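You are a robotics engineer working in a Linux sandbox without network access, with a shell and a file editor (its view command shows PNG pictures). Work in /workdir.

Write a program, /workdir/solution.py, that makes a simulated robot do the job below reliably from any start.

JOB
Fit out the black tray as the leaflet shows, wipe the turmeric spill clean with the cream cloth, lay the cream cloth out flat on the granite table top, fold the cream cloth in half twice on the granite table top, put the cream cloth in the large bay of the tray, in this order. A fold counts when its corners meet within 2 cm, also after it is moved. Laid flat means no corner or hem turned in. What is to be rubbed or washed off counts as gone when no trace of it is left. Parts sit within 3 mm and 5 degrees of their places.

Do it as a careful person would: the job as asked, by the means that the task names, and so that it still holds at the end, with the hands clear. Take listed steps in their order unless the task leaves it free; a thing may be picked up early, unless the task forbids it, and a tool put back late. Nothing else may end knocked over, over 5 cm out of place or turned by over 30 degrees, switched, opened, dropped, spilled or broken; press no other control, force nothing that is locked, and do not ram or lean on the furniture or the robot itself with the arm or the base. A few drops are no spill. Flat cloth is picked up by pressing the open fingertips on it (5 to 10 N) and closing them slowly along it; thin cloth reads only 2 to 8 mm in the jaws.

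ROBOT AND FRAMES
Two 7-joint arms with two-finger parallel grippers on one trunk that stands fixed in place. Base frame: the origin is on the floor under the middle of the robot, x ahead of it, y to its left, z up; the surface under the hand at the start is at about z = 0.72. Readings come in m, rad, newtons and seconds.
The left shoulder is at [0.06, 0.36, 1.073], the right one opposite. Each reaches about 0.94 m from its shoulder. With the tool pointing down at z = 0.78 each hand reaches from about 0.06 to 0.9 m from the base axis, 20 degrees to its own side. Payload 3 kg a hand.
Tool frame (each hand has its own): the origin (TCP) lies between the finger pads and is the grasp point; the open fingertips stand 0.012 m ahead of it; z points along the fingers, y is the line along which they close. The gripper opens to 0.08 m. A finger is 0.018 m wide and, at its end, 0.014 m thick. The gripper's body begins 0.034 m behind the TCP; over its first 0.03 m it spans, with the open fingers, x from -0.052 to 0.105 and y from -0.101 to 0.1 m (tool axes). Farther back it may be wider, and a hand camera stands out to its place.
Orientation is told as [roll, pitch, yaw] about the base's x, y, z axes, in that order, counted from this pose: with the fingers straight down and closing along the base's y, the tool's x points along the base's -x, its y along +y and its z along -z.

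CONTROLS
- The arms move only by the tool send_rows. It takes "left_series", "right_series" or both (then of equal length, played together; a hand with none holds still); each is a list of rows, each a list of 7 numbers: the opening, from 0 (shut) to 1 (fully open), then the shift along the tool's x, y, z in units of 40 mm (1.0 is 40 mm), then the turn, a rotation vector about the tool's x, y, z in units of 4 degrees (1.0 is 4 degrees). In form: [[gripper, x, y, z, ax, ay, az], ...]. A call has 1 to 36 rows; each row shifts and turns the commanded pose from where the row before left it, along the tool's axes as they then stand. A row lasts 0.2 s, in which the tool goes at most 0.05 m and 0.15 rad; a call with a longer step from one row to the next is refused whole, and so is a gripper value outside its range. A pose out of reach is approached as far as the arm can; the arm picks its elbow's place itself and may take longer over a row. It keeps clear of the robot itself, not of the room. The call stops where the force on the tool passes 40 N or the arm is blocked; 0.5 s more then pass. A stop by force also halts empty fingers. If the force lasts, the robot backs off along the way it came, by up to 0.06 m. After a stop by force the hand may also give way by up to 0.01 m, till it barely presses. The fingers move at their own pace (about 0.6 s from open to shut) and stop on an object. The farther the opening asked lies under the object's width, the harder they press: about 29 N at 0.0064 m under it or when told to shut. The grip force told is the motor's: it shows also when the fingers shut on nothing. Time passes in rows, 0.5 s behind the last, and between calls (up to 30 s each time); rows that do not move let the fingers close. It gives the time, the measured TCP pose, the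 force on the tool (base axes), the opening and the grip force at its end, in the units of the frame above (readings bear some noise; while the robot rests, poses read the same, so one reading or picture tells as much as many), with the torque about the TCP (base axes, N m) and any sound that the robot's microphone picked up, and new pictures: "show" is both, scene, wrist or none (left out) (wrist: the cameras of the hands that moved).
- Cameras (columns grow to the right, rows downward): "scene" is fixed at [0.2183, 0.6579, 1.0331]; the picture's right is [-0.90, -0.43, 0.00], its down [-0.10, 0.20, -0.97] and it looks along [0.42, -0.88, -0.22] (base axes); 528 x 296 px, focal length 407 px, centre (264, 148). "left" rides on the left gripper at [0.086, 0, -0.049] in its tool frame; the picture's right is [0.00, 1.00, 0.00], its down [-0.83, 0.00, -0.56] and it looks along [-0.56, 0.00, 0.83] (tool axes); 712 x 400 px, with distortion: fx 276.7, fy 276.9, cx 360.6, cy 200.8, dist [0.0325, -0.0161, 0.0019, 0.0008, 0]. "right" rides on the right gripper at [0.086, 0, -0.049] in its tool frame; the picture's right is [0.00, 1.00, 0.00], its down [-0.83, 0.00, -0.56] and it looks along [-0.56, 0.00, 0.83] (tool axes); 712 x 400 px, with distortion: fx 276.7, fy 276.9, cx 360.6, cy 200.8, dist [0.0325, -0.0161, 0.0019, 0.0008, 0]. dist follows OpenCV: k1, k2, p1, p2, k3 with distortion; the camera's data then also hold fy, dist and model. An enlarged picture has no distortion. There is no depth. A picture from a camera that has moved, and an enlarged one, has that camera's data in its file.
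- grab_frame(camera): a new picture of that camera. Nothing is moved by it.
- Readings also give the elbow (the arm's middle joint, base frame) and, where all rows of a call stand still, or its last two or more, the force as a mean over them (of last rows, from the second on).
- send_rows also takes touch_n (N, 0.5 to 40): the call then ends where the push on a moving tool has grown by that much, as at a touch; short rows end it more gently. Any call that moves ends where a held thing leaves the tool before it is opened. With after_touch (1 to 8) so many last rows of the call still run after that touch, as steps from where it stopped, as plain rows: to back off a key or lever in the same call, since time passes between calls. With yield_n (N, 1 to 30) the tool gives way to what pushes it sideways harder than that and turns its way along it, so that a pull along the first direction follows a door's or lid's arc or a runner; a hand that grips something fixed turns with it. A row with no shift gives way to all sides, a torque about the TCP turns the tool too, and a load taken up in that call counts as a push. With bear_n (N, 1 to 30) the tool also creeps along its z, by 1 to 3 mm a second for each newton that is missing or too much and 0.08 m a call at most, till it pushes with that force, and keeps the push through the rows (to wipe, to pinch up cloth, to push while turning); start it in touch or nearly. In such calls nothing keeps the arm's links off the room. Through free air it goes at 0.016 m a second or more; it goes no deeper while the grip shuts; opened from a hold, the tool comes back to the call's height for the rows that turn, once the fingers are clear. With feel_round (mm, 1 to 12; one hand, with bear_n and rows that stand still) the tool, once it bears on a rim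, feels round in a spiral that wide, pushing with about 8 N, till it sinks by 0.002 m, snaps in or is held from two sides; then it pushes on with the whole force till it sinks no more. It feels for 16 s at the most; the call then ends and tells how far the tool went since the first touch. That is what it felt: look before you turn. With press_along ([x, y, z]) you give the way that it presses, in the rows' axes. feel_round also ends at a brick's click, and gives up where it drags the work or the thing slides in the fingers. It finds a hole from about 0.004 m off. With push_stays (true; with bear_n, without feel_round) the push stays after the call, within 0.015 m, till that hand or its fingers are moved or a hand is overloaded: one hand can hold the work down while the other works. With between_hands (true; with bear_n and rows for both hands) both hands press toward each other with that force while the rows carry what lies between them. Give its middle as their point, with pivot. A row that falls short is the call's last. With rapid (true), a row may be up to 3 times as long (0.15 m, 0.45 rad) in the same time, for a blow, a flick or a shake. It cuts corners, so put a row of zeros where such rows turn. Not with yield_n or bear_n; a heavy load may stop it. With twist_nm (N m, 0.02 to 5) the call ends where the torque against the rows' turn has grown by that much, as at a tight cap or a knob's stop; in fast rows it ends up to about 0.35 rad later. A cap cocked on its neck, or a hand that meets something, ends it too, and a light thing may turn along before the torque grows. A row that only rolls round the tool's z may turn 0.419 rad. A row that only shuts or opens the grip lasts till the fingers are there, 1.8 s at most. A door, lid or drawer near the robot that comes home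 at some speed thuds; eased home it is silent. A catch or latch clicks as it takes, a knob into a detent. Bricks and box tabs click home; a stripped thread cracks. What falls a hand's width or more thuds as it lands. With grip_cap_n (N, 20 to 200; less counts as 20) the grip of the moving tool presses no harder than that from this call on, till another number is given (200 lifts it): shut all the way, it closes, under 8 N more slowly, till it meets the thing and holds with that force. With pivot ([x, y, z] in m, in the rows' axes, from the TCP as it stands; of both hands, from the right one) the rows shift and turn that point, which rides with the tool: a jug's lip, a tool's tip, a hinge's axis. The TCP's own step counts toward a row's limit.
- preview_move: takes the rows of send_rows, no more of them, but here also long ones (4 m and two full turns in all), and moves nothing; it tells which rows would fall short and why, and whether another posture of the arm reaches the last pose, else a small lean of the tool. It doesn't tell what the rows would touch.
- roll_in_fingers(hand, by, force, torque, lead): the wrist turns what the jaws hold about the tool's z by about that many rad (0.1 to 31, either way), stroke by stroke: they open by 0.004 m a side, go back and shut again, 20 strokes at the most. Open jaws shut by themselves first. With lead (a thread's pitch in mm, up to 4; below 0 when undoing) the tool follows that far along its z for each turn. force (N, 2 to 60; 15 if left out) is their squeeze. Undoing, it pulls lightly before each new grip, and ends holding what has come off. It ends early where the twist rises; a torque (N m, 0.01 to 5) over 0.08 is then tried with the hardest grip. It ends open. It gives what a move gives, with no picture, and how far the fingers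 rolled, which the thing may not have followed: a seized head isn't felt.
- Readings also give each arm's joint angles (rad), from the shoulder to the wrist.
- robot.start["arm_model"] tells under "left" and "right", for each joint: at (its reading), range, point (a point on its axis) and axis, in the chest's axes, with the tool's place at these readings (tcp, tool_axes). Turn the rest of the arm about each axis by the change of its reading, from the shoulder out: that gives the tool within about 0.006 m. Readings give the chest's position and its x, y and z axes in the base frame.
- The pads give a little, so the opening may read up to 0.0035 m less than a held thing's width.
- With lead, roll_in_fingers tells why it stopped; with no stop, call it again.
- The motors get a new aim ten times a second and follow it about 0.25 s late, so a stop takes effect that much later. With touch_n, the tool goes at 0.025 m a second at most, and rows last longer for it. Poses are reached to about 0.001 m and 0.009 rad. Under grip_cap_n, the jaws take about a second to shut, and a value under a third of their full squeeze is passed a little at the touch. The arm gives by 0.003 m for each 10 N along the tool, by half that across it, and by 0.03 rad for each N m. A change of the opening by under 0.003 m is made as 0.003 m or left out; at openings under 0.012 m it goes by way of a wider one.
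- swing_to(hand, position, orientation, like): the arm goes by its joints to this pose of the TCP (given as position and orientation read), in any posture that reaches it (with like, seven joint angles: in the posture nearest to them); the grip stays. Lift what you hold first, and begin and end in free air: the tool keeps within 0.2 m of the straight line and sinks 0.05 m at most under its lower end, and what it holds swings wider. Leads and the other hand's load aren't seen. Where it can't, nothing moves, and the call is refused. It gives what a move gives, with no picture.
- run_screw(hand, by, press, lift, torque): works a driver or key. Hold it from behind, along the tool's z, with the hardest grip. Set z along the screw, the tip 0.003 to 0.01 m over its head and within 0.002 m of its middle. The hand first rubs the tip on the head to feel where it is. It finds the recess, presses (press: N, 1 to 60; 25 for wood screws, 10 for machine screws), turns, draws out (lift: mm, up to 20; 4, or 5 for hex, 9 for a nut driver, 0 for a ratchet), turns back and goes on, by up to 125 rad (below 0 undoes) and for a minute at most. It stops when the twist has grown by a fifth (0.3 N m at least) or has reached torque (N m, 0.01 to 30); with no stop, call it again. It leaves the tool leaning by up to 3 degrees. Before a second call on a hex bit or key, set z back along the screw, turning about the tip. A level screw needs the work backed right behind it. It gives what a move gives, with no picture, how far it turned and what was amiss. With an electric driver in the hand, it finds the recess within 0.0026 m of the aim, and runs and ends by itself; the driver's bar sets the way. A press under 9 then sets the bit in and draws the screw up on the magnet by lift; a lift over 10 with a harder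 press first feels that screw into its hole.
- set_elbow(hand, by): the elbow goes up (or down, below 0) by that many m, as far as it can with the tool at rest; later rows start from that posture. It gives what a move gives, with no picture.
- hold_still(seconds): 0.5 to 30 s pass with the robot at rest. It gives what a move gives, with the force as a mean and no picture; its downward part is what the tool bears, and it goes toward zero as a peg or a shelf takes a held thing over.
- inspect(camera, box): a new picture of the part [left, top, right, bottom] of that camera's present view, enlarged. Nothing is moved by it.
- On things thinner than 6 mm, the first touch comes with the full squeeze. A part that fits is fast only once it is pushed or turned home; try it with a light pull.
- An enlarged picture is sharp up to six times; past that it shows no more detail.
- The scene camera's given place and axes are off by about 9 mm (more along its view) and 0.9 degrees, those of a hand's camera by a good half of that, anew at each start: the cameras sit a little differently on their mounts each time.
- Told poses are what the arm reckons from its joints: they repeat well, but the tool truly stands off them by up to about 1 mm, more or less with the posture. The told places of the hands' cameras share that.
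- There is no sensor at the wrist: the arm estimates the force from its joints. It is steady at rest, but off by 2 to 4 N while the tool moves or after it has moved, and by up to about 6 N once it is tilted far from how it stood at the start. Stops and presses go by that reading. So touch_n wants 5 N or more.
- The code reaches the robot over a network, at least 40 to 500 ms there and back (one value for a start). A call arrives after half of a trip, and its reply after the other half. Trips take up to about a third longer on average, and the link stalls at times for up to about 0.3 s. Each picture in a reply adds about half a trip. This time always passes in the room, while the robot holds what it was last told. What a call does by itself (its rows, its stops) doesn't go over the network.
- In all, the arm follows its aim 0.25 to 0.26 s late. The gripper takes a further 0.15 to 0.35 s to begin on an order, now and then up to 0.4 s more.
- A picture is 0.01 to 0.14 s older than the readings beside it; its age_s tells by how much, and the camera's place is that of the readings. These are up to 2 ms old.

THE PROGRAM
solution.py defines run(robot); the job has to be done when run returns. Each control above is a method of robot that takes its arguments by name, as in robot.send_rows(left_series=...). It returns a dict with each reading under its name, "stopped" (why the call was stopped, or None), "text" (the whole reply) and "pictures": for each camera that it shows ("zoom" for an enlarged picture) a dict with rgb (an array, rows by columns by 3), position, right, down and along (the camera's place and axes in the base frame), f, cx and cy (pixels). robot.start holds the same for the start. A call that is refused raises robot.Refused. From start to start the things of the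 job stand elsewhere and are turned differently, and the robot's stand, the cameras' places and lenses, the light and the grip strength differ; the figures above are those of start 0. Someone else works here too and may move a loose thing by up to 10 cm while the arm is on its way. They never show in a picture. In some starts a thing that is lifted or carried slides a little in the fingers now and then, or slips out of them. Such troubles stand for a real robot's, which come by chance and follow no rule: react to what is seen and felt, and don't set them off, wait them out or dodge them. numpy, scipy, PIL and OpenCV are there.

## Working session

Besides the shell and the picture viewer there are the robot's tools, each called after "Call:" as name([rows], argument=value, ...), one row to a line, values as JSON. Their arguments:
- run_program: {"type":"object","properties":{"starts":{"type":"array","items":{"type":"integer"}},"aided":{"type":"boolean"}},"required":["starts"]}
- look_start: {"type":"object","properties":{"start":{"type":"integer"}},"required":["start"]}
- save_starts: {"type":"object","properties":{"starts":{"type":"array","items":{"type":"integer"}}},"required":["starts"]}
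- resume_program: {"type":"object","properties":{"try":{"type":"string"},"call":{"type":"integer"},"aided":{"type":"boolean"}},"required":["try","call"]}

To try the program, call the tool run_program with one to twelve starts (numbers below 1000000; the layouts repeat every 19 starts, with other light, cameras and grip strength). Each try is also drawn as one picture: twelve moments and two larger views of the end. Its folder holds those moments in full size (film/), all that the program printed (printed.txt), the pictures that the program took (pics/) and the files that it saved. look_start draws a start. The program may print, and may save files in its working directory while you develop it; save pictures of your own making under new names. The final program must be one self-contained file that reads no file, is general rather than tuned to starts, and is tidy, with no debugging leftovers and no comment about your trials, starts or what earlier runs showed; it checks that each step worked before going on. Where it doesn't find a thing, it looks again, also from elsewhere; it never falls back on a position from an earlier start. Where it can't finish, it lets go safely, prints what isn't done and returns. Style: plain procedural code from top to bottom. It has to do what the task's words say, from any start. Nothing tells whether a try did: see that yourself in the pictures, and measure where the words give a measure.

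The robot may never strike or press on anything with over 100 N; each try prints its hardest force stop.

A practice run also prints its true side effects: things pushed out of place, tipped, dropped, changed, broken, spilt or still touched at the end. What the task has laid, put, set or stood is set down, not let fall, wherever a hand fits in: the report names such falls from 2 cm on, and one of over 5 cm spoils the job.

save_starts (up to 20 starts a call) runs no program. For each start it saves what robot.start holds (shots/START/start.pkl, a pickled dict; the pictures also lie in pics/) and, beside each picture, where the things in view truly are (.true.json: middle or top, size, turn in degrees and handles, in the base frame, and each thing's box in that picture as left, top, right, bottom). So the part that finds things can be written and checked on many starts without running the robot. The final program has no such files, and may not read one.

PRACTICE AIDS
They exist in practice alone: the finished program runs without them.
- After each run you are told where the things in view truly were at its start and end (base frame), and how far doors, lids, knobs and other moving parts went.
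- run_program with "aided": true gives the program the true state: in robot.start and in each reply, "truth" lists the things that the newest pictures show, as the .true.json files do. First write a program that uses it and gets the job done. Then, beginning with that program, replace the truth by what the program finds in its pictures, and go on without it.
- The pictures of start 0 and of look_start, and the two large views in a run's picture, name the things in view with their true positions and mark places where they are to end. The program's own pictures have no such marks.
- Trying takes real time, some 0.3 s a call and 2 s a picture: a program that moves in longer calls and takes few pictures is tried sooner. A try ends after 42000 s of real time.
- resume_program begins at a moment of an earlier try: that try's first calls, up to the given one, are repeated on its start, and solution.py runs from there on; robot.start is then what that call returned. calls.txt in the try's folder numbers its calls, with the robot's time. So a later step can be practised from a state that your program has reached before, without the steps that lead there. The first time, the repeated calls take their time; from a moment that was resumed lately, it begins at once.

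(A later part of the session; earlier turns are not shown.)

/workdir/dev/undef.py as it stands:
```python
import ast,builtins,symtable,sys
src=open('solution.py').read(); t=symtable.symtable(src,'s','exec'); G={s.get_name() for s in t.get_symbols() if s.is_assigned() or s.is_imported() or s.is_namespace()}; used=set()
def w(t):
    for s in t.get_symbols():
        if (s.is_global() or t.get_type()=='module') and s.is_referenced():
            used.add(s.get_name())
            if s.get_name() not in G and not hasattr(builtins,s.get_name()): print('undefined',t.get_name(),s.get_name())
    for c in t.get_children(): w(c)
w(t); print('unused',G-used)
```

```bash
cd /workdir; grep -n 'passed its limit' runs/130*/log.txt | cut -c1-260; sed -n '/^  #22 /,/^  #30 /p' runs/130_start475/log.txt | cut -c1-200; cat src/30_parts.py
```

```text
runs/130_start475/log.txt:63:  #25 69.6 send_  R [0.761, -0.4478, 0.7587] [0.012, -0.002, 1.571] F[-1.0, 0.2, 0.2] w0.056 stopped in row 1 (right hand): the force on the tool passed its limit at 40 N (the readings are from after the stop); the commanded pose i
runs/130_start491/log.txt:222:  #128 251.1 send_ {'bear_n': 8} L [0.4685, 0.3766, 0.7356] [-0.002, 0.005, -1.094] F[0.7, -0.1, -0.5] w0.0589 stopped in row 5 (left hand): the force on the tool passed its limit at 48 N (the readings are from after the stop); th
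  #22 49.8 send_ {'touch_n': 7} R [0.7609, -0.4491, 0.7632] [0.023, 0.0, 1.576] F[0.5, -0.2, 1.4] w0.0509 stopped in row 8 (right hand): the force on the tool changed by as much as was asked; the comm
standing 0.005059447153809571
  #23 67.1 send_ {'bear_n': 15, 'feel_round': 4} R [0.7609, -0.4481, 0.7588] [0.023, 0.0, 1.564] F[-4.6, -1.0, 8.5] w0.0509  the right tool went since the first touch: [0.0, 0.0006, -0.001]
  #24 68.0 send_  R [0.761, -0.4482, 0.7587] [0.019, -0.001, 1.571] F[-1.7, -0.8, 4.6] w0.0509 
  #25 69.6 send_  R [0.761, -0.4478, 0.7587] [0.012, -0.002, 1.571] F[-1.0, 0.2, 0.2] w0.056 stopped in row 1 (right hand): the force on the tool passed its limit at 40 N (the readings are from after 
  #26 70.8 send_  R [0.7608, -0.4486, 0.7889] [0.014, -0.002, 1.571] F[0.1, 0.0, 0.0] w0.0599  stops so far: 1, the hardest at 40 N
  #27 72.2 send_  R [0.7613, -0.4479, 0.8225] [0.014, -0.002, 1.571] F[-0.8, -1.2, 1.0] w0.0799  stops so far: 1, the hardest at 40 N
  #28 73.3 send_  R [0.7602, -0.4494, 0.8219] [0.002, 0.003, 1.571] F[-1.2, -1.3, 0.5] w0.0799  stops so far: 1, the hardest at 40 N
  #29 grab_frame right ([[0.594, 0.227, 0.725], [0.382, 0.143, 0.724], [0.515, 0.233, 0.722], [0.785, 0.244, 0.721]], 0.57) SPILL
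  #30 74.5 send_  R [0.7604, -0.4501, 0.8397] [0.002, 0.003, 1.571] F[-1.7, 0.1, 2.4] w0.0799  stops so far: 1, the hardest at 40 N


# ---------------------------------------------------------------- looking round

def rest_pose(hand):
    return np.array([0.38, 0.02 + 0.46 * SIDE[hand], TABLE + 0.27]), tool()


def park(*hands):
    away = [hand for hand in hands if np.linalg.norm(pose(hand)[0] - rest_pose(hand)[0]) > 0.02]
    for hand in away:
        rise(hand, TRAVEL)
    if away:
        follow({hand: [rest_pose(hand)] for hand in away})


def unwind():
    """Swing an arm whose shoulder or forearm has wound itself up back into its first posture."""
    robot = state["robot"]
    for hand in HANDS:
        joints = state["reading"][hand + "_joint angles"]
        if abs(joints[2]) > 1.7 or abs(joints[4]) > 2.4:
            park(hand)
            with contextlib.suppress(robot.Refused):
                state["reading"] = robot.swing_to(
                    hand=hand, position=rest_pose(hand)[0].tolist(), orientation=[0.0, 0.0, 0.0],
                    like=robot.start[hand + "_joint angles"])


def travel(goals):
    """Lift the hands off the cloth, take some of them to new poses and park the other."""
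    low = {hand: [(at(pose(hand)[0], HOVER), pose(hand)[1])]
           for hand in HANDS if pose(hand)[0][2] < HOVER - 0.01}
    if low:
        follow(low, speed=0.12)
    goals = {hand: goals.get(hand, rest_pose(hand)) for hand in HANDS}
    return follow({hand: [goal] for hand, goal in goals.items()}, speed=0.24, settle=1)


def look_from(hand, position, axes):
    """Bring a hand's camera somewhere, keeping high on the way, and take a picture."""
    rise(hand, min(position[2], TRAVEL))
    move(hand, position, axes, settle=1)
    return look(hand)


def survey(spot=None):
    """Views of a spot and then of the whole table, taken for as long as more are asked for."""
    stations = [("right", 0.46, -0.2, 0.32, 0, -0.15), ("left", 0.46, 0.2, 0.32, 0, -0.15),
                ("right", 0.5, -0.05, 0.32, 0, 0.4), ("right", 0.6, -0.35, 0.32, 0, 0.2),
                ("left", 0.55, 0.3, 0.32, 0, 0.4)]
    if spot is not None:
        hand, x = "left" if spot[1] > 0 else "right", min(spot[0], state["leaflet"][0][0] - 0.06)
        stations[:0] = [(hand, x, spot[1], 0.13, -SIDE[hand] * yaw, 0.2)
                        for yaw in (1.6, 2.8, 0, -1.3)]
    for hand, x, y, height, yaw, lean in stations:
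        park(OTHER[hand])
        yield look_from(hand, (x, y, TABLE + height), tool(yaw, lean))


def calibrate():
    """Learn how each hand camera sits from views of the granite, and find the leaflet."""
    stations = (((0.60, 0.20, 0.28), 0.0, 0.45), ((0.58, 0.36, 0.18), 1.5, 0.0),
                ((0.42, 0.19, 0.18), 2.7, 0.0), ((0.36, 0.36, 0.18), 0.5, 0.0),
                ((0.46, 0.20, 0.32), 0.0, -0.15))
    pictures = {hand: [] for hand in HANDS}
    for (x, y, height), inward, lean in stations:
        follow({hand: [(np.array([x, y * SIDE[hand], TABLE + height]),
                        tool(-inward * SIDE[hand], lean))] for hand in HANDS},
               settle=2, show="wrist")
        for hand in HANDS:
            pictures[hand].insert(0, state["reading"]["pictures"][hand])
    views = []
    for hand in HANDS:
        state["mount"][hand], state["grey"][hand] = fit_mount(pictures[hand], (0.5, 0.22 * SIDE[hand]))
        log("mount", state["mount"][hand], state["grey"][hand])
        views.append(hand_view(hand, pictures[hand][0]))
    more = survey()
    while (leaflet := find_leaflet(views)) is None:
        views.append(next(more, None))
        if views[-1] is None:
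            raise RuntimeError("the leaflet was not found")
    state["leaflet"] = leaflet
    log("leaflet", leaflet[0])
    for view in views:
        note_things(view)
    note_cloth(views)


def spot_part(view, name):
    """The frame of a loose part, on whatever it stands."""
    fallen = name in state["fallen"]
    for level in TABLE + np.array([PARTS["scourer"]["seat"][2], LARGE_BAY[2], 0]):
        frame = find_part(view, name, level, 0.0011 if fallen else 0.004)
        if frame and level_under(frame[0]) > level - 0.001:
            return frame
    return find_fallen(view, name) if fallen else None


def note_things(view):
    """Remember where a view shows the parts that are still loose, and an unknown tray."""
    state["tray"] = state["tray"] or find_tray(view)
    for name in set(PARTS) - state["seated"]:
        state["parts"][name] = spot_part(view, name) or state["parts"].get(name)


def locate_tray(close=True):
    """Measure the tray, from close above its small bay or from high above all of it, after a
    search if it is not there, till two measures agree. Gives the view."""
    lookout, lean, play = ((0.135, 0.005, 0.12), 0.0, 0.002) if close else ((0, 0, 0.24), 0.3, 0.005)
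    views = survey()
    for _ in range(12):
        tray = state["tray"]
        if tray is None:
            if (view := next(views, None)) is None:
                break
            note_things(view)
            continue
        park("left")
        over = placed(tray, lookout)
        view = look_from("right", over, tool(easy_yaw("right", over, heading(tray[1][:, 0])), lean))
        rim = state["tray"] = fit_rim(view, tray)
        finer = (refine_tray(view, rim), tray_by_rack(view, rim)) if close and rim else ()
        for frame in (*finer, tray):
            if frame and rim and abs(placed(frame, PINS) - placed(rim, PINS)).max() < play:
                state["tray"] = frame
                return view
    raise RuntimeError("the tray was not found")


def locate_part(name):
    """Where a part was last seen; it is searched for if that is not known."""
    views = survey(state["fallen"].get(name))
    while state["parts"].get(name) is None:
        view = next(views, None)
        if view is None:
            raise RuntimeError(f"the {name} was not found")
        note_things(view)
    return state["parts"][name]


# ---------------------------------------------------------------- fitting out the tray

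RELAY_AREA = make_grid((0.5, 0.0), (0.22, 0.25), 0.004)


def hand_outline(width):
    """Points on the outside of a hand with its jaws so far apart, in tool axes."""
    fingers = [(x, side * (width / 2 + y), z) for x in (-0.009, 0, 0.009) for side in (1, -1)
               for y, z in ((0, TIP), (0.007, TIP), (0.014, TIP), (0.016, -0.01), (0.027, -0.028))]
    body = [(x, y, -0.035) for x in (-0.03, 0.03) for y in np.linspace(-0.101, 0.101, 9)]
    camera = [(0.105, y, -0.035) for y in (-0.025, 0.025)]
    return np.array(fingers + body + camera)


def like_turns(name, frame):
    """The axes of a frame, turned in all ways that leave the part looking the same."""
    step = np.pi / 12 if name == "tub" else np.pi
    return [frame[1] @ spin(turn) for turn in np.arange(0, 2 * np.pi, step)]


def is_aslant(frame):
    return frame[1][2, 2] < 0.999


def gap_round(name, points):
    """How far each point lies from all that stands round a part."""
    return np.min([leaflet_gap(points), wall_gap(points)]
                  + [box_gap(frame, PARTS[other]["size"], points)
                     for other, frame in state["parts"].items() if other != name and frame], axis=0)


def plan_grasp(name, frame):
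    """The plainest grasp that is in reach and clear of the part's neighbours, if there is one."""
    size, depth = PARTS[name]["size"], PARTS[name]["depth"]
    slants = np.array([(0.25, 0), (0.5, 0), (0, 0.15), (0, min(0.3, 10 * size[2]))]
                      + ([(0.95, 0), (1.2, 0)] if frame[1][2, 2] < 0.75 else []))
    best, least = None, np.inf
    for (lean, roll), hand, turned in itertools.product([(0, 0), *slants, *-slants], HANDS,
                                                        like_turns(name, frame)):
        axes = turned @ tool(0, lean) @ Rotation.from_euler("x", roll).as_matrix()
        direct = hand == "right" and lean == roll == 0
        sunk = depth if direct else min(0.014 + 0.02 * abs(roll), size[2] - 0.045 * abs(roll))
        position = placed(frame, (size[2] + TIP - sunk - 0.014 * (abs(lean) > 0.5)) * UP)
        way_up = unit(UP - turned[2, 1] * turned[:, 1])
        if axes[2, 2] > -0.75 or not all(reachable(hand, position + lift, axes)
                                         for lift in (0, 0.07 * way_up, -0.06 * axes[:, 2])):
            continue
        gap = np.inf
        for width in (size[1] + 0.008, size[1] + 0.018):
            gap = min(gap, gap_round(name, placed((position, axes), hand_outline(width))).min())
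            cost = (2 * (not direct) + 2 * abs(lean) + 8 * abs(roll) - 10 * width - 5 * way_up[2]
                    + 0.2 * abs(wrist_twist(hand, position, tool_yaw(axes)))
                    + 2000 * max(0, 0.004 - gap))
            if gap > 0.0015 and cost < least:
                least, best = cost, {"hand": hand, "position": position, "axes": axes, "lean": lean,
                                     "way_up": way_up, "width": width, "direct": direct}
    return best


def draw_clear(name, frame):
    """Press the fingertips on a part that is hemmed in, and draw it a little toward the open."""
    half = np.array(PARTS[name]["size"]) / 2
    top = placed(frame, half * UP) + (half[2] + TIP) * UP
    area = grid_points(make_grid((0, 0), half[:2] + 0.025, 0.004)).reshape(-1, 2)
    area = placed((at(top, TABLE + 0.015), spin(heading(frame[1][:, 0]))), np.insert(area, 2, 0, axis=1))
    step = min(circle(0.04, count=16), key=lambda way: np.mean(gap_round(name, area + way) < 0)
               + 0.1 * np.linalg.norm((top + way)[:2] - (0.55, -0.15)))
    hand = "right" if reachable("right", top, tool()) else "left"
    log("draw clear", name, top, step)
    park(OTHER[hand])
    state["grip"][hand] = 0.0
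    rise(hand, TRAVEL)
    follow({hand: [(at(top, TRAVEL), tool()), (top + 0.025 * UP, tool())]}, settle=1)
    move(hand, top + 0.002 * UP, speed=0.025, touch_n=6)
    play({hand: [pose(hand)] * 6}, bear_n=5)
    move(hand, pose(hand)[0] + step, speed=0.04, bear_n=5)
    move(hand, pose(hand)[0] + 0.03 * UP, speed=0.06)
    state["grip"][hand], state["parts"][name] = JAW, None


def pick_part(name):
    """Take hold of a part. Gives the grasp, or None where the part was not as expected."""
    frame, bare = locate_part(name), None
    for _ in range(4):
        grasp = plan_grasp(name, frame)
        if grasp is None:
            draw_clear(name, frame)
            return None
        hand = grasp["hand"]
        if bare is None and not grasp["direct"]:
            bare = map_bare_granite()
        log("grasp", name, hand, grasp["direct"], grasp["position"], np.array([grasp[k] for k in ("width", "lean")]), grasp["axes"][:, 2], round(tool_yaw(grasp["axes"]), 2))
        park(OTHER[hand])
        state["grip"][hand] = JAW
        over = grasp["position"] - 0.06 * grasp["axes"][:, 2]
        if np.linalg.norm(pose(hand)[0] - over) > 0.05:
            rise(hand, TRAVEL)
            move(hand, at(over, TRAVEL), grasp["axes"])
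        view = look_from(hand, over, grasp["axes"])
        state["parts"][name] = None
        note_things(view)
        before = frame
        if name != "tub" or not is_aslant(before):      # a tipped tub is judged better from above
            frame = state["parts"][name]
        if frame is None:
            return None
        turn = max((turned @ before[1].T for turned in like_turns(name, frame)), key=np.trace)
        if np.linalg.norm(frame[0] - before[0]) < 0.012 and Rotation.from_matrix(turn).magnitude() < 0.15:
            break
    else:
        return None
    position, axes = frame[0] + turn @ (grasp["position"] - before[0]), turn @ grasp["axes"]
    state["grip"][hand] = grasp["width"]
    move(hand, position + 0.028 * turn @ grasp["way_up"], axes, speed=0.06, settle=1)
    move(hand, position, axes, speed=0.03, touch_n=10)
    landed = pose(hand)[0][2] < position[2] + 0.004
    if landed:
        set_jaws([hand], 0.0, rows=1, grip_cap_n=25)
        state["reading"] = state["robot"].hold_still(seconds=0.5)
    state["parts"][name] = None
    if not (landed and holds_part(hand, name)):
        let_go(hand, grasp["width"])
        state["grip"][hand] = JAW
        return None
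    state["fallen"].pop(name, None)
    # A tub that lay on its side is turned up only so far that it drops onto its base when let go.
    (position, axes), lean = pose(hand), np.clip(grasp["lean"], -0.5, 0.6)
    foot = tool(0, grasp["lean"]) @ (within((position, axes), frame[0]) * [1, 0, 1])
    if is_aslant(frame):
        follow({hand: [(position + 0.015 * grasp["way_up"], axes),
                       (position + 0.035 * UP, tool(tool_yaw(axes), lean))]}, speed=0.06)
    return {**grasp, "bare": bare, "held": (foot @ tool(0, lean), tool(0, lean).T)}


def holds_part(hand, name):
    return -0.014 < opening(hand) - PARTS[name]["size"][1] < 0.0017


def let_go(hand, width=JAW):
    set_jaws([hand], width, rows=1)
    move(hand, pose(hand)[0] + 0.03 * UP, speed=0.06)


def set_down(hand):
    """Lower what a hand holds till it touches, wherever that is, and release it."""
    position, axes = pose(hand)
    move(hand, at(position, TABLE + TIP + 0.01), tool(tool_yaw(axes)), speed=0.025, touch_n=7)
    let_go(hand, opening(hand) + 0.02)


def measure_hold(hand, name, held, view):
    """How a part sits in the fingers now, as a frame in tool axes; None if it is not there."""
    hand_frame = pose(hand)
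    frame = placed(hand_frame, held[0]), hand_frame[1] @ held[1]
    near = silhouette(view, placed(frame, standing_box(PARTS[name]["size"])))
    patches = [patch for patch in patches_of(view, coloured(view["rgb"], name)) if near[patch].mean() > 0.5]
    if not patches or not holds_part(hand, name):
        return None
    # Of the tub only the soap shows, which tells its depth in the fingers and little else.
    freedom = ((2e-4, 2e-4, 0.004, 1e-3, 1e-3, 1e-4) if name == "tub"
               else (0.006, 0.0005, 0.004, 0.005, 0.08, 0.01))
    for _ in range(2):
        frame, error, cut = fit_outline(view, np.any(patches, axis=0), part_model(name, view, frame),
                                        frame, freedom)
    now = within(hand_frame, frame[0]), hand_frame[1].T @ frame[1]
    log("hold", name, held[0], now[0], Rotation.from_matrix(held[1].T @ now[1]).as_rotvec(), error, cut)
    return now if error < 0.0015 else held


def hand_pose_for(frame, held):
    """The pose of the hand that brings a held part to a frame."""
    axes = frame[1] @ held[1].T
    return frame[0] - axes @ held[0], axes


def carry(hand, name, held, goal):
    """Carry a part low over the table and round the leaflet, to just above a frame."""
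    position, axes = pose(hand)
    start = placed((position, axes), held[0])
    lane = min(start[0], goal[0][0], state["leaflet"][0][0] - 0.11, state["tray"][0][0] + 0.01)
    route = np.array([start, (lane, start[1], 0), (lane, goal[0][1], 0), goal[0]])
    height = TABLE + 0.044
    tub = state["parts"].get("tub")
    if name != "tub":
        way = np.concatenate([np.linspace(a, b, 20) for a, b in zip(route, route[1:])])
        if tub is None or np.linalg.norm((way - tub[0])[:, :2], axis=1).min() < 0.095:
            height = TABLE + 0.06
    turns = [axes @ held[1]] * 2 + [goal[1]] * 2
    poses = [hand_pose_for((at(point, height), turn), held) for point, turn in zip(route, turns)]
    move(hand, *poses[0], speed=0.08)
    return holds_part(hand, name) and follow({hand: poses[1:]}, speed=0.15, settle=1)


def lower_part(hand, held, goal, clearance):
    """Lower a held part onto a frame till it touches; gives the height at which it stands."""
    position, axes = hand_pose_for(goal, held)
    for _ in range(2):
        move(hand, position + clearance * UP, axes, speed=0.08, settle=2)
    move(hand, position - 0.002 * UP, axes, speed=0.01, touch_n=7)
    return pose(hand)[0][2] - position[2]


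def free_spot(bare):
    """A frame on bare granite where both hands reach well."""
    points = np.dstack([grid_points(RELAY_AREA), np.full(RELAY_AREA["shape"], TABLE)])
    for name, frame in state["parts"].items():
        if frame is not None:
            bare = bare & (box_gap(frame, PARTS[name]["size"], points) > 0.005)
    space = ndimage.distance_transform_edt(np.pad(bare, 1))[1:-1, 1:-1] * RELAY_AREA["step"]
    cost = np.linalg.norm(points[..., :2] - (0.55, 0.0), axis=2) + 10 * np.maximum(0, 0.085 - space)
    return frame_on_table(points.reshape(-1, 3)[cost.argmin()], 0.0)


def map_bare_granite():
    park("left")
    rgb, seen = top_view(look_from("right", (0.36, 0.0, TABLE + 0.32), tool(0, 0.1)), RELAY_AREA)
    _, saturation, value = hsv_of(rgb)
    return seen & ~morph((saturation > 0.1) | (value < 0.6), cv2.MORPH_OPEN, 1)


def part_is_seated(name, view, slack=0.0):
    seat = seat_of(name)
    frame = find_part(view, name, seat[0][2])
    if frame is None:
        return False
    turn = 0 if name == "tub" else wrap(heading(frame[1][:, 0]) - heading(seat[1][:, 0]), np.pi)
    log("seated", name, frame[0] - seat[0], np.degrees(turn))
    return (np.linalg.norm(frame[0] - seat[0]) < PARTS[name]["play"] + slack
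            and abs(turn) < np.radians(3.5) + 10 * slack)


def seat_part(name, held):
    """Bring the part in the right hand to its seat and let go of it there."""
    tray_checked = False
    for _ in range(3):
        seat = seat_of(name)
        if abs(wrist_twist("right", seat[0], heading(seat[1][:, 0]))) > np.pi / 2:
            seat = seat[0], seat[1] @ spin(np.pi)
        arrived = carry("right", name, held, seat)
        view = look("right")
        held = measure_hold("right", name, held, view)
        if held is None:
            let_go("right")
            return False
        if arrived and (tray_checked or tray_in_place(view)):
            break
        if arrived:
            locate_tray()
            tray_checked = True
    else:
        set_down("right")
        return False
    standing = lower_part("right", held, seat, 0.006 if name == "scourer" else 0.016)
    log("standing", standing)
    if standing > 0.004 and name != "scourer":
        standing -= pose("right")[0][2]
        play({"right": [pose("right")] * 4}, bear_n=15, feel_round=4)
        standing += pose("right")[0][2]
    # The fingers have no room to open between the walls of the small bay.
    rise("right", TABLE + TRAY_SIZE[2] + TIP + 0.003, speed=0.02, slack=0.001)
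    let_go("right", PARTS[name]["size"][1] + 0.008)
    state["grip"]["right"] = JAW
    view = look_from("right", placed(seat, (PARTS[name]["size"][2] + 0.07) * UP),
                     tool(tool_yaw(pose("right")[1])))
    locate_tray(close=name != "scourer")    # from close by, the scourer hides the rim
    return standing < 0.005 and part_is_seated(name, view)


def relay_part(name, grasp):
    """Set a part down where the right hand can take it squarely."""
    hand, spot = grasp["hand"], free_spot(grasp["bare"])
    arrived = carry(hand, name, grasp["held"], spot)
    if arrived:
        lower_part(hand, grasp["held"], spot, 0.012)
        state["parts"][name] = spot
    let_go(hand)
    return arrived


def fit_part(name):
    for _ in range(8):
        unwind()
        grasp = pick_part(name)
        if grasp and grasp["direct"] and seat_part(name, grasp["held"]):
            state["seated"].add(name)
            state["parts"][name] = seat_of(name)
            return
        if grasp is None or grasp["direct"] or not relay_part(name, grasp):
            state["fallen"][name] = min((pose(hand)[0] for hand in HANDS), key=lambda point: point[2])
    raise RuntimeError(f"the {name} would not sit in its place")


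def fit_out_tray():
    locate_tray()
    for name in PARTS:
        fit_part(name)
```

```bash
cd /workdir; cat dev/tidy.py; python3 dev/tidy.py; wc solution.py; python3 dev/undef.py; awk 'length>110' solution.py | cut -c1-170; grep -n 'log(\|peek\|dump_state\|_tb' solution.py; tail -25 solution.py
```

```text
"""tidy.py [out]: concatenate src and strip development statements."""
import ast, glob, re, sys
text = "".join(open(f).read() for f in sorted(glob.glob("/workdir/src/*.py")))
lines = text.split("\n")
kill = []
for node in ast.walk(ast.parse(text)):
    if (isinstance(node, ast.Expr) and isinstance(node.value, ast.Call) and isinstance(node.value.func, ast.Name)
            and node.value.func.id in ("log", "peek", "dump_state")):
        kill.append((node.lineno, node.col_offset, node.end_lineno, node.end_col_offset))
for a, c, b, d in sorted(kill, reverse=True):
    rest = lines[a - 1][:c] + lines[b - 1][d:]
    rest = re.sub(r"^(\s*);\s*", r"\1", rest)
    rest = re.sub(r"[;\s]+$", "", rest)
    lines[a - 1:b] = [rest] if rest.strip() else []
out = "\n".join(lines)
ast.parse(out)
open(sys.argv[1] if len(sys.argv) > 1 else "/workdir/solution.py", "w").write(out)
print(len(lines), "lines; longest", max(map(len, lines)))
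2041 lines; longest 108
 2040 11513 92672 solution.py
unused {'run'}
535:    grey = np.log(np.clip(rgb.mean(2), 0.25, 1.0))
587:        grey = np.log(np.clip(ndimage.gaussian_filter(rgb.max(2), (0.8, 1.5)), 0.25, 0.9))
590:                 & (ndimage.minimum_filter1d(grey, 17) < np.log(0.42))
1373:    light = np.log(rgb.mean(2) + 0.05)
1411:        ripple = np.gradient(blur(np.log(rgb.mean(2) + 0.01), 1), axis=0)
            fit_part(name)
    state["cloth"] = placed(state["tray"], LARGE_BAY)[:2]
    if not is_stowed(scan_cloth()):
        raise RuntimeError("the cloth did not come to lie folded in the bay")


# ---------------------------------------------------------------- the job

def run(robot):
    state.clear()
    state.update(robot=robot, reading=robot.start, grip={hand: JAW for hand in HANDS},
                 mount={}, grey={}, tray=None, parts={}, seated=set(), fallen={})
    to_do = {"look round": calibrate, "fit out the tray": fit_out_tray, "wipe the spill": wipe_spill,
             "lay out and fold the cloth": fold_cloth, "put the cloth in the bay": stow}
    try:
        for name, step in list(to_do.items()):
            step()
            del to_do[name]
        print("The job is done.")
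    except (RuntimeError, ValueError, robot.Refused) as trouble:
        print(f"Stopped, because {trouble}. Not done: {'; '.join(to_do)}.")
        for hand in HANDS:
            if state["grip"][hand] == 0 and opening(hand) > 0.001:
                set_down(hand)
    park(*HANDS)
```

```bash
cd /workdir; cat src/20_find.py
```

```text
# ---------------------------------------------------------------- finding rigid things

# For each part: its size, how deep the fingertips take it, its seat in the tray's frame, and
# how far off the seat it may look. The pins centre the rack and the ring centres the tub.
# The tray's frame lies on the table under its middle, with x pointing to the small bay.
PARTS = {
    "rack": {"size": (0.110, 0.052, 0.028), "depth": 0.008,
             "seat": (0.115, 0.037, 0.004), "play": 0.0035},
    "tub": {"size": (0.052, 0.052, 0.044), "depth": 0.015,
            "seat": (0.115, -0.063, 0.004), "play": 0.0035},
    "scourer": {"size": (0.095, 0.050, 0.020), "depth": 0.014,
                "seat": (0.115, 0.037, 0.032), "play": 0.0022},
}
TRAY_SIZE = np.array([0.32, 0.21, 0.026])
TRAY_RIM = np.array([0.1587, 0.104, 0.023])
LARGE_BAY, BAY_SIZE = np.array([-0.0425, 0.0, 0.004]), np.array([0.229, 0.202])
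PARTITION = 0.0735
PINS = np.array([[0.115, 0.077, 0.015], [0.115, -0.003, 0.015]])
RING, RING_RADIUS = np.array([0.115, -0.063, 0.014]), 0.0308
LEAFLET_HALF, LEAFLET_SLOPE, LEAFLET_DEPTH, LEAFLET_HEIGHT = 0.21, 0.5, 0.195, 0.265

# Hue range in degrees, least saturation, least brightness.
COLOURS = {"rack": (40, 56, 0.45, 0.25), "tub": (66, 100, 0.38, 0.6),
           "scourer": (104, 150, 0.28, 0.12), "red": (335, 368, 0.45, 0.25)}


def hsv_of(rgb):
    return np.moveaxis(cv2.cvtColor(blur(rgb, 0.8), cv2.COLOR_RGB2HSV), 2, 0)


def coloured(rgb, name):
    hue, saturation, value = hsv_of(rgb)
    low, high, least_saturation, least_value = COLOURS[name]
    return ((hue - low) % 360 < high - low) & (saturation > least_saturation) & (value > least_value)


def frame_on_table(xy, yaw):
    return at(xy, TABLE), spin(yaw)


def placed(frame, points):
    return frame[0] + np.asarray(points) @ frame[1].T


def within(frame, points):
    return (np.asarray(points) - frame[0]) @ frame[1]


def circle(radius, z=0.0, count=48):
    angles = np.arange(count) * 2 * np.pi / count
    return np.c_[radius * np.cos(angles), radius * np.sin(angles), np.full(count, z)]


def standing_box(size, margin=0.0):
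    half = np.array(size[:2]) / 2 + margin
    return box_corners((-half[0], -half[1], 0), (half[0], half[1], size[2] + margin))


def find_leaflet(views):
    """The frame at the middle of the leaflet's front edge, with x pointing into it."""
    grid = make_grid((0.87, 0.0), (0.15, 0.6), 0.002)
    edge = np.zeros(grid["shape"], bool)
    for view in views:
        rgb, seen = top_view(view, grid)
        _, saturation, value = hsv_of(rgb)
        white = morph(seen & (value > 1.4) & (saturation < 0.125), cv2.MORPH_CLOSE, 1)
        for patch in blobs(white, 600):
            edge |= patch & (np.cumsum(patch, 0) == 1) & np.roll(seen, 2, 0)
    edge = to_world(grid, np.argwhere(edge.T)[:, ::-1])
    lines = [np.polyfit((a[1], b[1]), (a[0], b[0]), 1)
             for a in edge[::10] for b in edge[::10] if b[1] - a[1] > 0.1]
    edge = max((edge[abs(np.polyval(line, edge[:, 1]) - edge[:, 0]) < 0.004] for line in lines),
               key=len, default=edge[:0])
    edge = max((edge[abs(edge[:, 1] - y) < LEAFLET_HALF + 0.01] for y in edge[:, 1]),
               key=len, default=edge)
    if len(edge) < 100 or np.ptp(edge[:, 1]) < 1.7 * LEAFLET_HALF:
        return None
    slope, offset = np.polyfit(edge[:, 1], edge[:, 0], 1)
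    middle = (edge[0, 1] + edge[-1, 1]) / 2
    return frame_on_table((slope * middle + offset - 0.003, middle), -np.arctan(slope))


def leaflet_shade(view, margin=0.0):
    corners = [(x, side * (LEAFLET_HALF + margin), z) for side in (1, -1) for x, z in
               ((-margin, 0), (LEAFLET_DEPTH + margin, 0),
                (LEAFLET_SLOPE * LEAFLET_HEIGHT - margin, LEAFLET_HEIGHT + margin))]
    return silhouette(view, placed(state["leaflet"], corners))


def leaflet_gap(points):
    """How far each point lies outside the leaflet and its stand."""
    x, y, z = np.moveaxis(within(state["leaflet"], points), -1, 0)
    front = (LEAFLET_SLOPE * z - x) / np.hypot(1, LEAFLET_SLOPE)
    return np.max([front, abs(y) - LEAFLET_HALF - 0.005, z - LEAFLET_HEIGHT], axis=0)


def box_gap(frame, size, points):
    """How far each point lies outside a box that stands on a frame."""
    half = np.array(size) / 2
    return (abs(within(frame, points) - half * UP) - half).max(-1)


def wall_gap(points):
    """How far each point lies from the table top and from the tray's rim and partition."""
    x, y, z = within(state["tray"], points).T
    outside = np.maximum(abs(x) - TRAY_RIM[0], abs(y) - TRAY_RIM[1])
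    sideways = np.minimum(abs(outside), np.maximum(abs(x - PARTITION), outside)) - 0.004
    return np.minimum(np.maximum(sideways, z - 0.0215), z)


def seat_of(name):
    return placed(state["tray"], PARTS[name]["seat"]), state["tray"][1] @ spin(np.pi / 2)


def level_under(position):
    """The height of what a part would stand on at some place: the rack, the tray or the table."""
    point = at(position, TABLE + 0.01)
    if state["tray"] is None or box_gap(state["tray"], TRAY_SIZE, point) > 0:
        return TABLE
    on_rack = "rack" in state["seated"] and box_gap(seat_of("rack"), PARTS["rack"]["size"], point) < 0
    return seat_of("scourer" if on_rack else "rack")[0][2]


def brightness(view, points):
    rgb, seen = sample(view, np.asarray(points)[None])
    return np.where(seen[0], rgb[0].mean(1), np.nan)


def find_tray(view):
    """The tray's frame, roughly, from its dark outline and the ring or rack in its small bay."""
    grid = make_grid((0.62, -0.15), (0.38, 0.65), 0.002)
    rgb, seen = top_view(view, grid, TABLE + 0.018)
    _, saturation, value = hsv_of(rgb)
    dark = (value < 0.62) & (saturation < 0.3)
    mask = dark | (saturation > 0.3) if state["seated"] else dark
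    mask = ndimage.binary_fill_holes(morph(mask & seen, cv2.MORPH_CLOSE, 2))
    for patch in blobs(morph(mask, cv2.MORPH_OPEN, 12), 10000):
        centre, sides, angle = cv2.minAreaRect(np.argwhere(patch).astype(np.float32))
        misfit = np.abs(np.sort(sides)[::-1] * grid["step"] - TRAY_SIZE[:2]).max()
        if misfit > 0.045 or dark[patch & ~morph(patch, cv2.MORPH_ERODE, 3)].mean() < 0.55:
            continue
        yaw = np.radians(angle + (90 if sides[0] < sides[1] else 0))
        frames = [frame_on_table(to_world(grid, centre), yaw + turn) for turn in (0, np.pi)]
        if state["seated"]:
            to_rack = (np.argwhere(coloured(rgb, "rack") & patch) - centre).sum(0)
            return max(frames, key=lambda frame: frame[1][:2, 0] @ to_rack)
        disc = RING + np.vstack([circle(radius) for radius in np.arange(0.01, 0.034, 0.002)])
        ridges = {**view, "rgb": cv2.morphologyEx(view["rgb"], cv2.MORPH_TOPHAT, np.ones((7, 7)))}
        return max(frames, key=lambda frame: np.nansum(brightness(ridges, placed(frame, disc)) ** 2))
    return None


def refine_tray(view, tray):
    """The tray's frame from a close view of its pins and ring."""
    grid = make_grid(placed(tray, PINS[1]), 0.15, 0.0005)
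    rgb, seen = top_view(view, grid, TABLE + PINS[0, 2])
    grey = np.log(np.clip(rgb.mean(2), 0.25, 1.0))
    radii = np.hypot(*(np.indices((151, 151)) - 75)) * grid["step"]

    def contrast(light, dark):
        kernel = light / light.sum() - dark / dark.sum()
        return np.where(seen, cv2.filter2D(grey, -1, kernel.astype(np.float32)), -1)

    def peak(score, near, radius):
        close = np.linalg.norm(grid_points(grid) - near[:2], axis=2) < radius
        best = score[close].max()
        top = blobs(close & (score > 0.9 * best)) if best > 0.15 else []
        return to_world(grid, np.argwhere(top[0]).mean(0)) if top else None

    ring_score = contrast(abs(radii - RING_RADIUS + 0.001) < 0.001,
                          abs(radii - RING_RADIUS - 0.001) < 0.001)
    pin_score = contrast(radii < 0.0035, abs(radii - 0.0055) < 0.0015)
    ring = peak(ring_score, placed(tray, RING), 0.025)
    if ring is None:
        return None
    shift = at(ring - placed(tray, RING)[:2], 0)
    pins = [peak(pin_score, placed(tray, pin) + shift, 0.012) for pin in PINS]
    if any(pin is None for pin in pins):
        return None
    found = np.array(pins + [cast(view, project(view, at(ring, TABLE + PINS[0, 2])),
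                                  TABLE + RING[2])[0, :2]])
    model = np.vstack([PINS, RING])
    yaw = heading(found[0] - found[2]) - np.pi / 2
    origins = found - (model @ spin(yaw).T)[:, :2]
    log("tray", origins, np.degrees(yaw))
    if np.abs(origins - origins.mean(0)).max() > 0.002:
        return None
    return frame_on_table(origins.mean(0), yaw)


def tray_by_rack(view, tray):
    """The tray's frame from the rack, once that hides the pins."""
    seat = placed(tray, PARTS["rack"]["seat"])
    rack = find_part(view, "rack", seat[2])
    return rack and (at(tray[0] + 0.7 * (rack[0] - seat), TABLE), tray[1])


def rim_gaps(view, tray, slack):
    """How far the dark edge lies outside the tray's rim at points round it, and how each
    of these gaps changes as the tray is shifted and turned."""
    offsets = np.arange(-slack, slack, 0.0004)
    rates, gaps = [], []
    for along, out, side in ((0, 1, 1), (0, 1, -1), (1, 0, 1), (1, 0, -1)):
        normal = side * np.eye(3)[out]
        if within(tray, view["position"]) @ normal > TRAY_RIM[out]:
            continue
        rim = np.tile((normal + UP) * TRAY_RIM, (60, 1))
        rim[:, along] = np.linspace(-1, 1, 60) * (TRAY_RIM[along] - 0.025)
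        rgb, seen = sample(view, placed(tray, rim[:, None] + offsets[:, None] * normal))
        grey = np.log(np.clip(ndimage.gaussian_filter(rgb.max(2), (0.8, 1.5)), 0.25, 0.9))
        rising = np.gradient(grey, axis=1)
        edges = ((rising == ndimage.maximum_filter1d(rising, 13)) & (rising > 0.04)
                 & (ndimage.minimum_filter1d(grey, 17) < np.log(0.42))
                 & ndimage.minimum_filter1d(seen, 9, mode="constant"))
        for point, edge in zip(rim, edges):
            if edge.any():
                rates.append([normal[0], normal[1], left_of(point) @ normal[:2]])
                gaps.append(offsets[edge][-1])
    return np.reshape(rates, (-1, 3)), np.array(gaps)


def fit_rim(view, tray):
    """The tray's frame from a view above it; None if its rim is not near the given frame."""
    for slack in (0.022, 0.007):
        rates, gaps = rim_gaps(view, tray, slack)
        if len(gaps) < 20:
            return None
        change = np.zeros(3)
        for scale in (0.005, 0.002, 0.0007):
            change = least_squares(lambda c: rates @ c - gaps, change, loss="cauchy", f_scale=scale).x
        tray = placed(tray, at(change, 0)), tray[1] @ spin(change[2])
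    agree = abs(rates @ change - gaps) < 0.0015
    log("rim", tray[0], round(np.degrees(heading(tray[1][:, 0])), 2), abs(rates[agree, :2]).sum(0), len(gaps))
    return tray if agree.mean() > 0.6 and abs(rates[agree, :2]).sum(0).min() >= 8 else None


def tray_in_place(view):
    """Whether a view from above the tray shows its rim about where it was."""
    rates, gaps = rim_gaps(view, state["tray"], 0.008)
    log("in place", abs(rates[:, :2]).sum(0))
    return abs(rates[:, :2]).sum(0).min() >= 6


def part_model(name, view, frame):
    """Points whose outline is that of the part's coloured patch."""
    if name == "rack":
        return standing_box(PARTS[name]["size"])
    if name == "scourer":
        round_off = 0.004
        core = standing_box(np.array(PARTS[name]["size"]) - 2 * round_off) + round_off * UP
        ball = [unit(step - 1) for step in np.indices((3, 3, 3)).reshape(3, -1).T]
        return (core[:, None] + round_off * np.array(ball)).reshape(-1, 3)
    # The soap lies a little under the tub's rim, which hides its near side.
    radius, rim, soap = 0.023, PARTS[name]["size"][2], 0.040
    eye = within(frame, view["position"])
    visible = [rim * UP]
    for level, other in ((rim, soap), (soap, rim)):
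        points = circle(radius, level, 72)
        crossing = eye + (points - eye) * (other - eye[2]) / (level - eye[2])
        visible.append(points[np.linalg.norm(crossing[:, :2], axis=1) <= radius])
    return np.vstack(visible)


def fit_outline(view, patch, model, frame, freedom):
    """Shift and turn a frame, by about `freedom` at most, till its model covers the patch."""
    ways = circle(1.0, count=72)[:, :2]
    pixels = np.argwhere(patch & ~morph(patch, cv2.MORPH_ERODE, 1) | patch & border(patch))[:, ::-1]
    spans = pixels @ ways.T
    outermost = pixels[spans.argmax(0)]
    hidden = morph(~view["clear"] | border(patch), cv2.MORPH_DILATE, 3)
    cut = hidden[outermost[:, 1], outermost[:, 0]]
    top = model[:, 2].max() * UP
    spread = np.r_[freedom, 0.5]

    def moved(change):
        axes = frame[1] @ Rotation.from_rotvec(change[3:6]).as_matrix()
        return placed(frame, top + change[:3]) - axes @ top, axes

    def misfit(change):
        gap = (project(view, placed(moved(change), model)) @ ways.T).max(0) + change[6] - spans.max(0)
        return np.r_[np.where(cut, np.minimum(gap, 0), gap), change / spread]

    fit = least_squares(misfit, np.zeros(7), x_scale=spread, loss="soft_l1",
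                        bounds=(-4 * spread, 4 * spread))
    result = moved(fit.x)
    metres_per_pixel = np.linalg.norm(result[0] - view["position"]) / view["matrix"][0, 0]
    return result, float(np.sqrt(np.mean(fit.fun[:72] ** 2)) * metres_per_pixel), cut.mean()


def border(image):
    return np.pad(np.zeros(np.array(image.shape[:2]) - 2, bool), 1, constant_values=True)


def patches_of(view, mask):
    mask = morph(mask & view["clear"], cv2.MORPH_CLOSE, 2)
    return blobs(morph(mask, cv2.MORPH_OPEN, 1), 120)


def part_guesses(view, mask, name, level):
    """The patches of a mask that are not on the leaflet, each with a rough frame for the part."""
    for patch in patches_of(view, mask):
        points = cast(view, np.argwhere(patch)[:, ::-1], level + PARTS[name]["size"][2])[:, :2]
        centre, sides, angle = cv2.minAreaRect(points.astype(np.float32))
        if leaflet_shade(view)[patch].all() and within(state["leaflet"], at(centre, 0))[0] > -0.02:
            continue
        yaw = 0 if name == "tub" else np.radians(angle + (90 if sides[0] < sides[1] else 0))
        if 0.5 < max(sides) / PARTS[name]["size"][0] < 2.3:
            yield patch, (at(centre, level), spin(yaw))


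def find_part(view, name, level=TABLE, least=0.004):
    """The frame under a part that stands upright on about the given level."""
    best, freedom = None, (0.03, 0.03, 1e-5, 1e-4, 1e-4, 1e-4 if name == "tub" else 0.3)
    for patch, frame in part_guesses(view, coloured(view["rgb"], name), name, level):
        frame, error, cut = fit_outline(view, patch, part_model(name, view, frame), frame, freedom)
        log("  part", name, frame[0], round(np.degrees(heading(frame[1][:, 0])), 1), round(error * 1000, 2), round(cut, 2))
        if error < least and cut < 0.35:
            best, least = frame, error
    return best


def soap_misfit(view, patch, frame):
    """The share of the tub's patch where soap shows but should not, or the other way round."""
    mouth = placed(frame, circle(0.023, PARTS["tub"]["size"][2], 12))
    facing = (view["position"] - mouth[0]) @ frame[1][:, 2] > 0
    return np.mean((coloured(view["rgb"], "tub") != (silhouette(view, mouth) & facing))[patch])


def white_guesses(view):
    """Like part_guesses, for the tub's whole body: it shows soap and has a sharp outline."""
    _, saturation, value = hsv_of(view["rgb"])
    soap = coloured(view["rgb"], "tub")
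    for level in (0.85, 1.2, 1.7):
        mask = morph(soap | (value > level) & (saturation < 0.4), cv2.MORPH_CLOSE, 2)
        for patch, guess in part_guesses(view, morph(mask, cv2.MORPH_OPEN, 3), "tub", TABLE + 0.01):
            inner, outer = (patch ^ morph(patch, way, 4) for way in (cv2.MORPH_ERODE, cv2.MORPH_DILATE))
            if soap[patch].mean() > 0.02 and value[inner].mean() > 1.4 * value[outer].mean():
                yield patch, guess


def find_fallen(view, name):
    """The frame of a part that has fallen and leans on something, or of the tub on its side."""
    if name == "tub":
        guesses, slants = white_guesses(view), (0.5, np.pi / 2)
        model = np.vstack([circle(0.0225), circle(0.026, PARTS[name]["size"][2])])
    else:
        guesses, slants = part_guesses(view, coloured(view["rgb"], name), name, TABLE + 0.01), (0.4,)
        model = part_model(name, view, None)
    best, least, middle = None, 0.002, model.mean(0)
    for patch, guess in guesses:
        for slant, yaw in itertools.product(slants, np.arange(4) * np.pi / 2):
            axes = guess[1] @ Rotation.from_euler("yz", (slant, yaw)).as_matrix()
            centre, freedom = placed(guess, middle), [0.02] * 3 + [0.25] * 3
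            if slant > 1:
                centre[2], freedom = level_under(centre) + 0.026, (1e-5, 0.02, 0.02, 0.4, 1e-4, 1e-4)
            frame = centre - axes @ middle, axes
            for _ in range(2):
                frame, error, cut = fit_outline(view, patch, model, frame, freedom)
            error += 0.006 * soap_misfit(view, patch, frame) if name == "tub" else 0
            rests = -0.02 < placed(frame, model)[:, 2].min() - TABLE < 0.05
            if error < least and cut < 0.35 and rests and (slant > 1 or frame[1][2, 2] > 0.35):
                best, least = frame, error
    log("  fallen", name, best and (placed(best, middle), best[1][:, 2]), round(least * 1000, 2))
    return best
```

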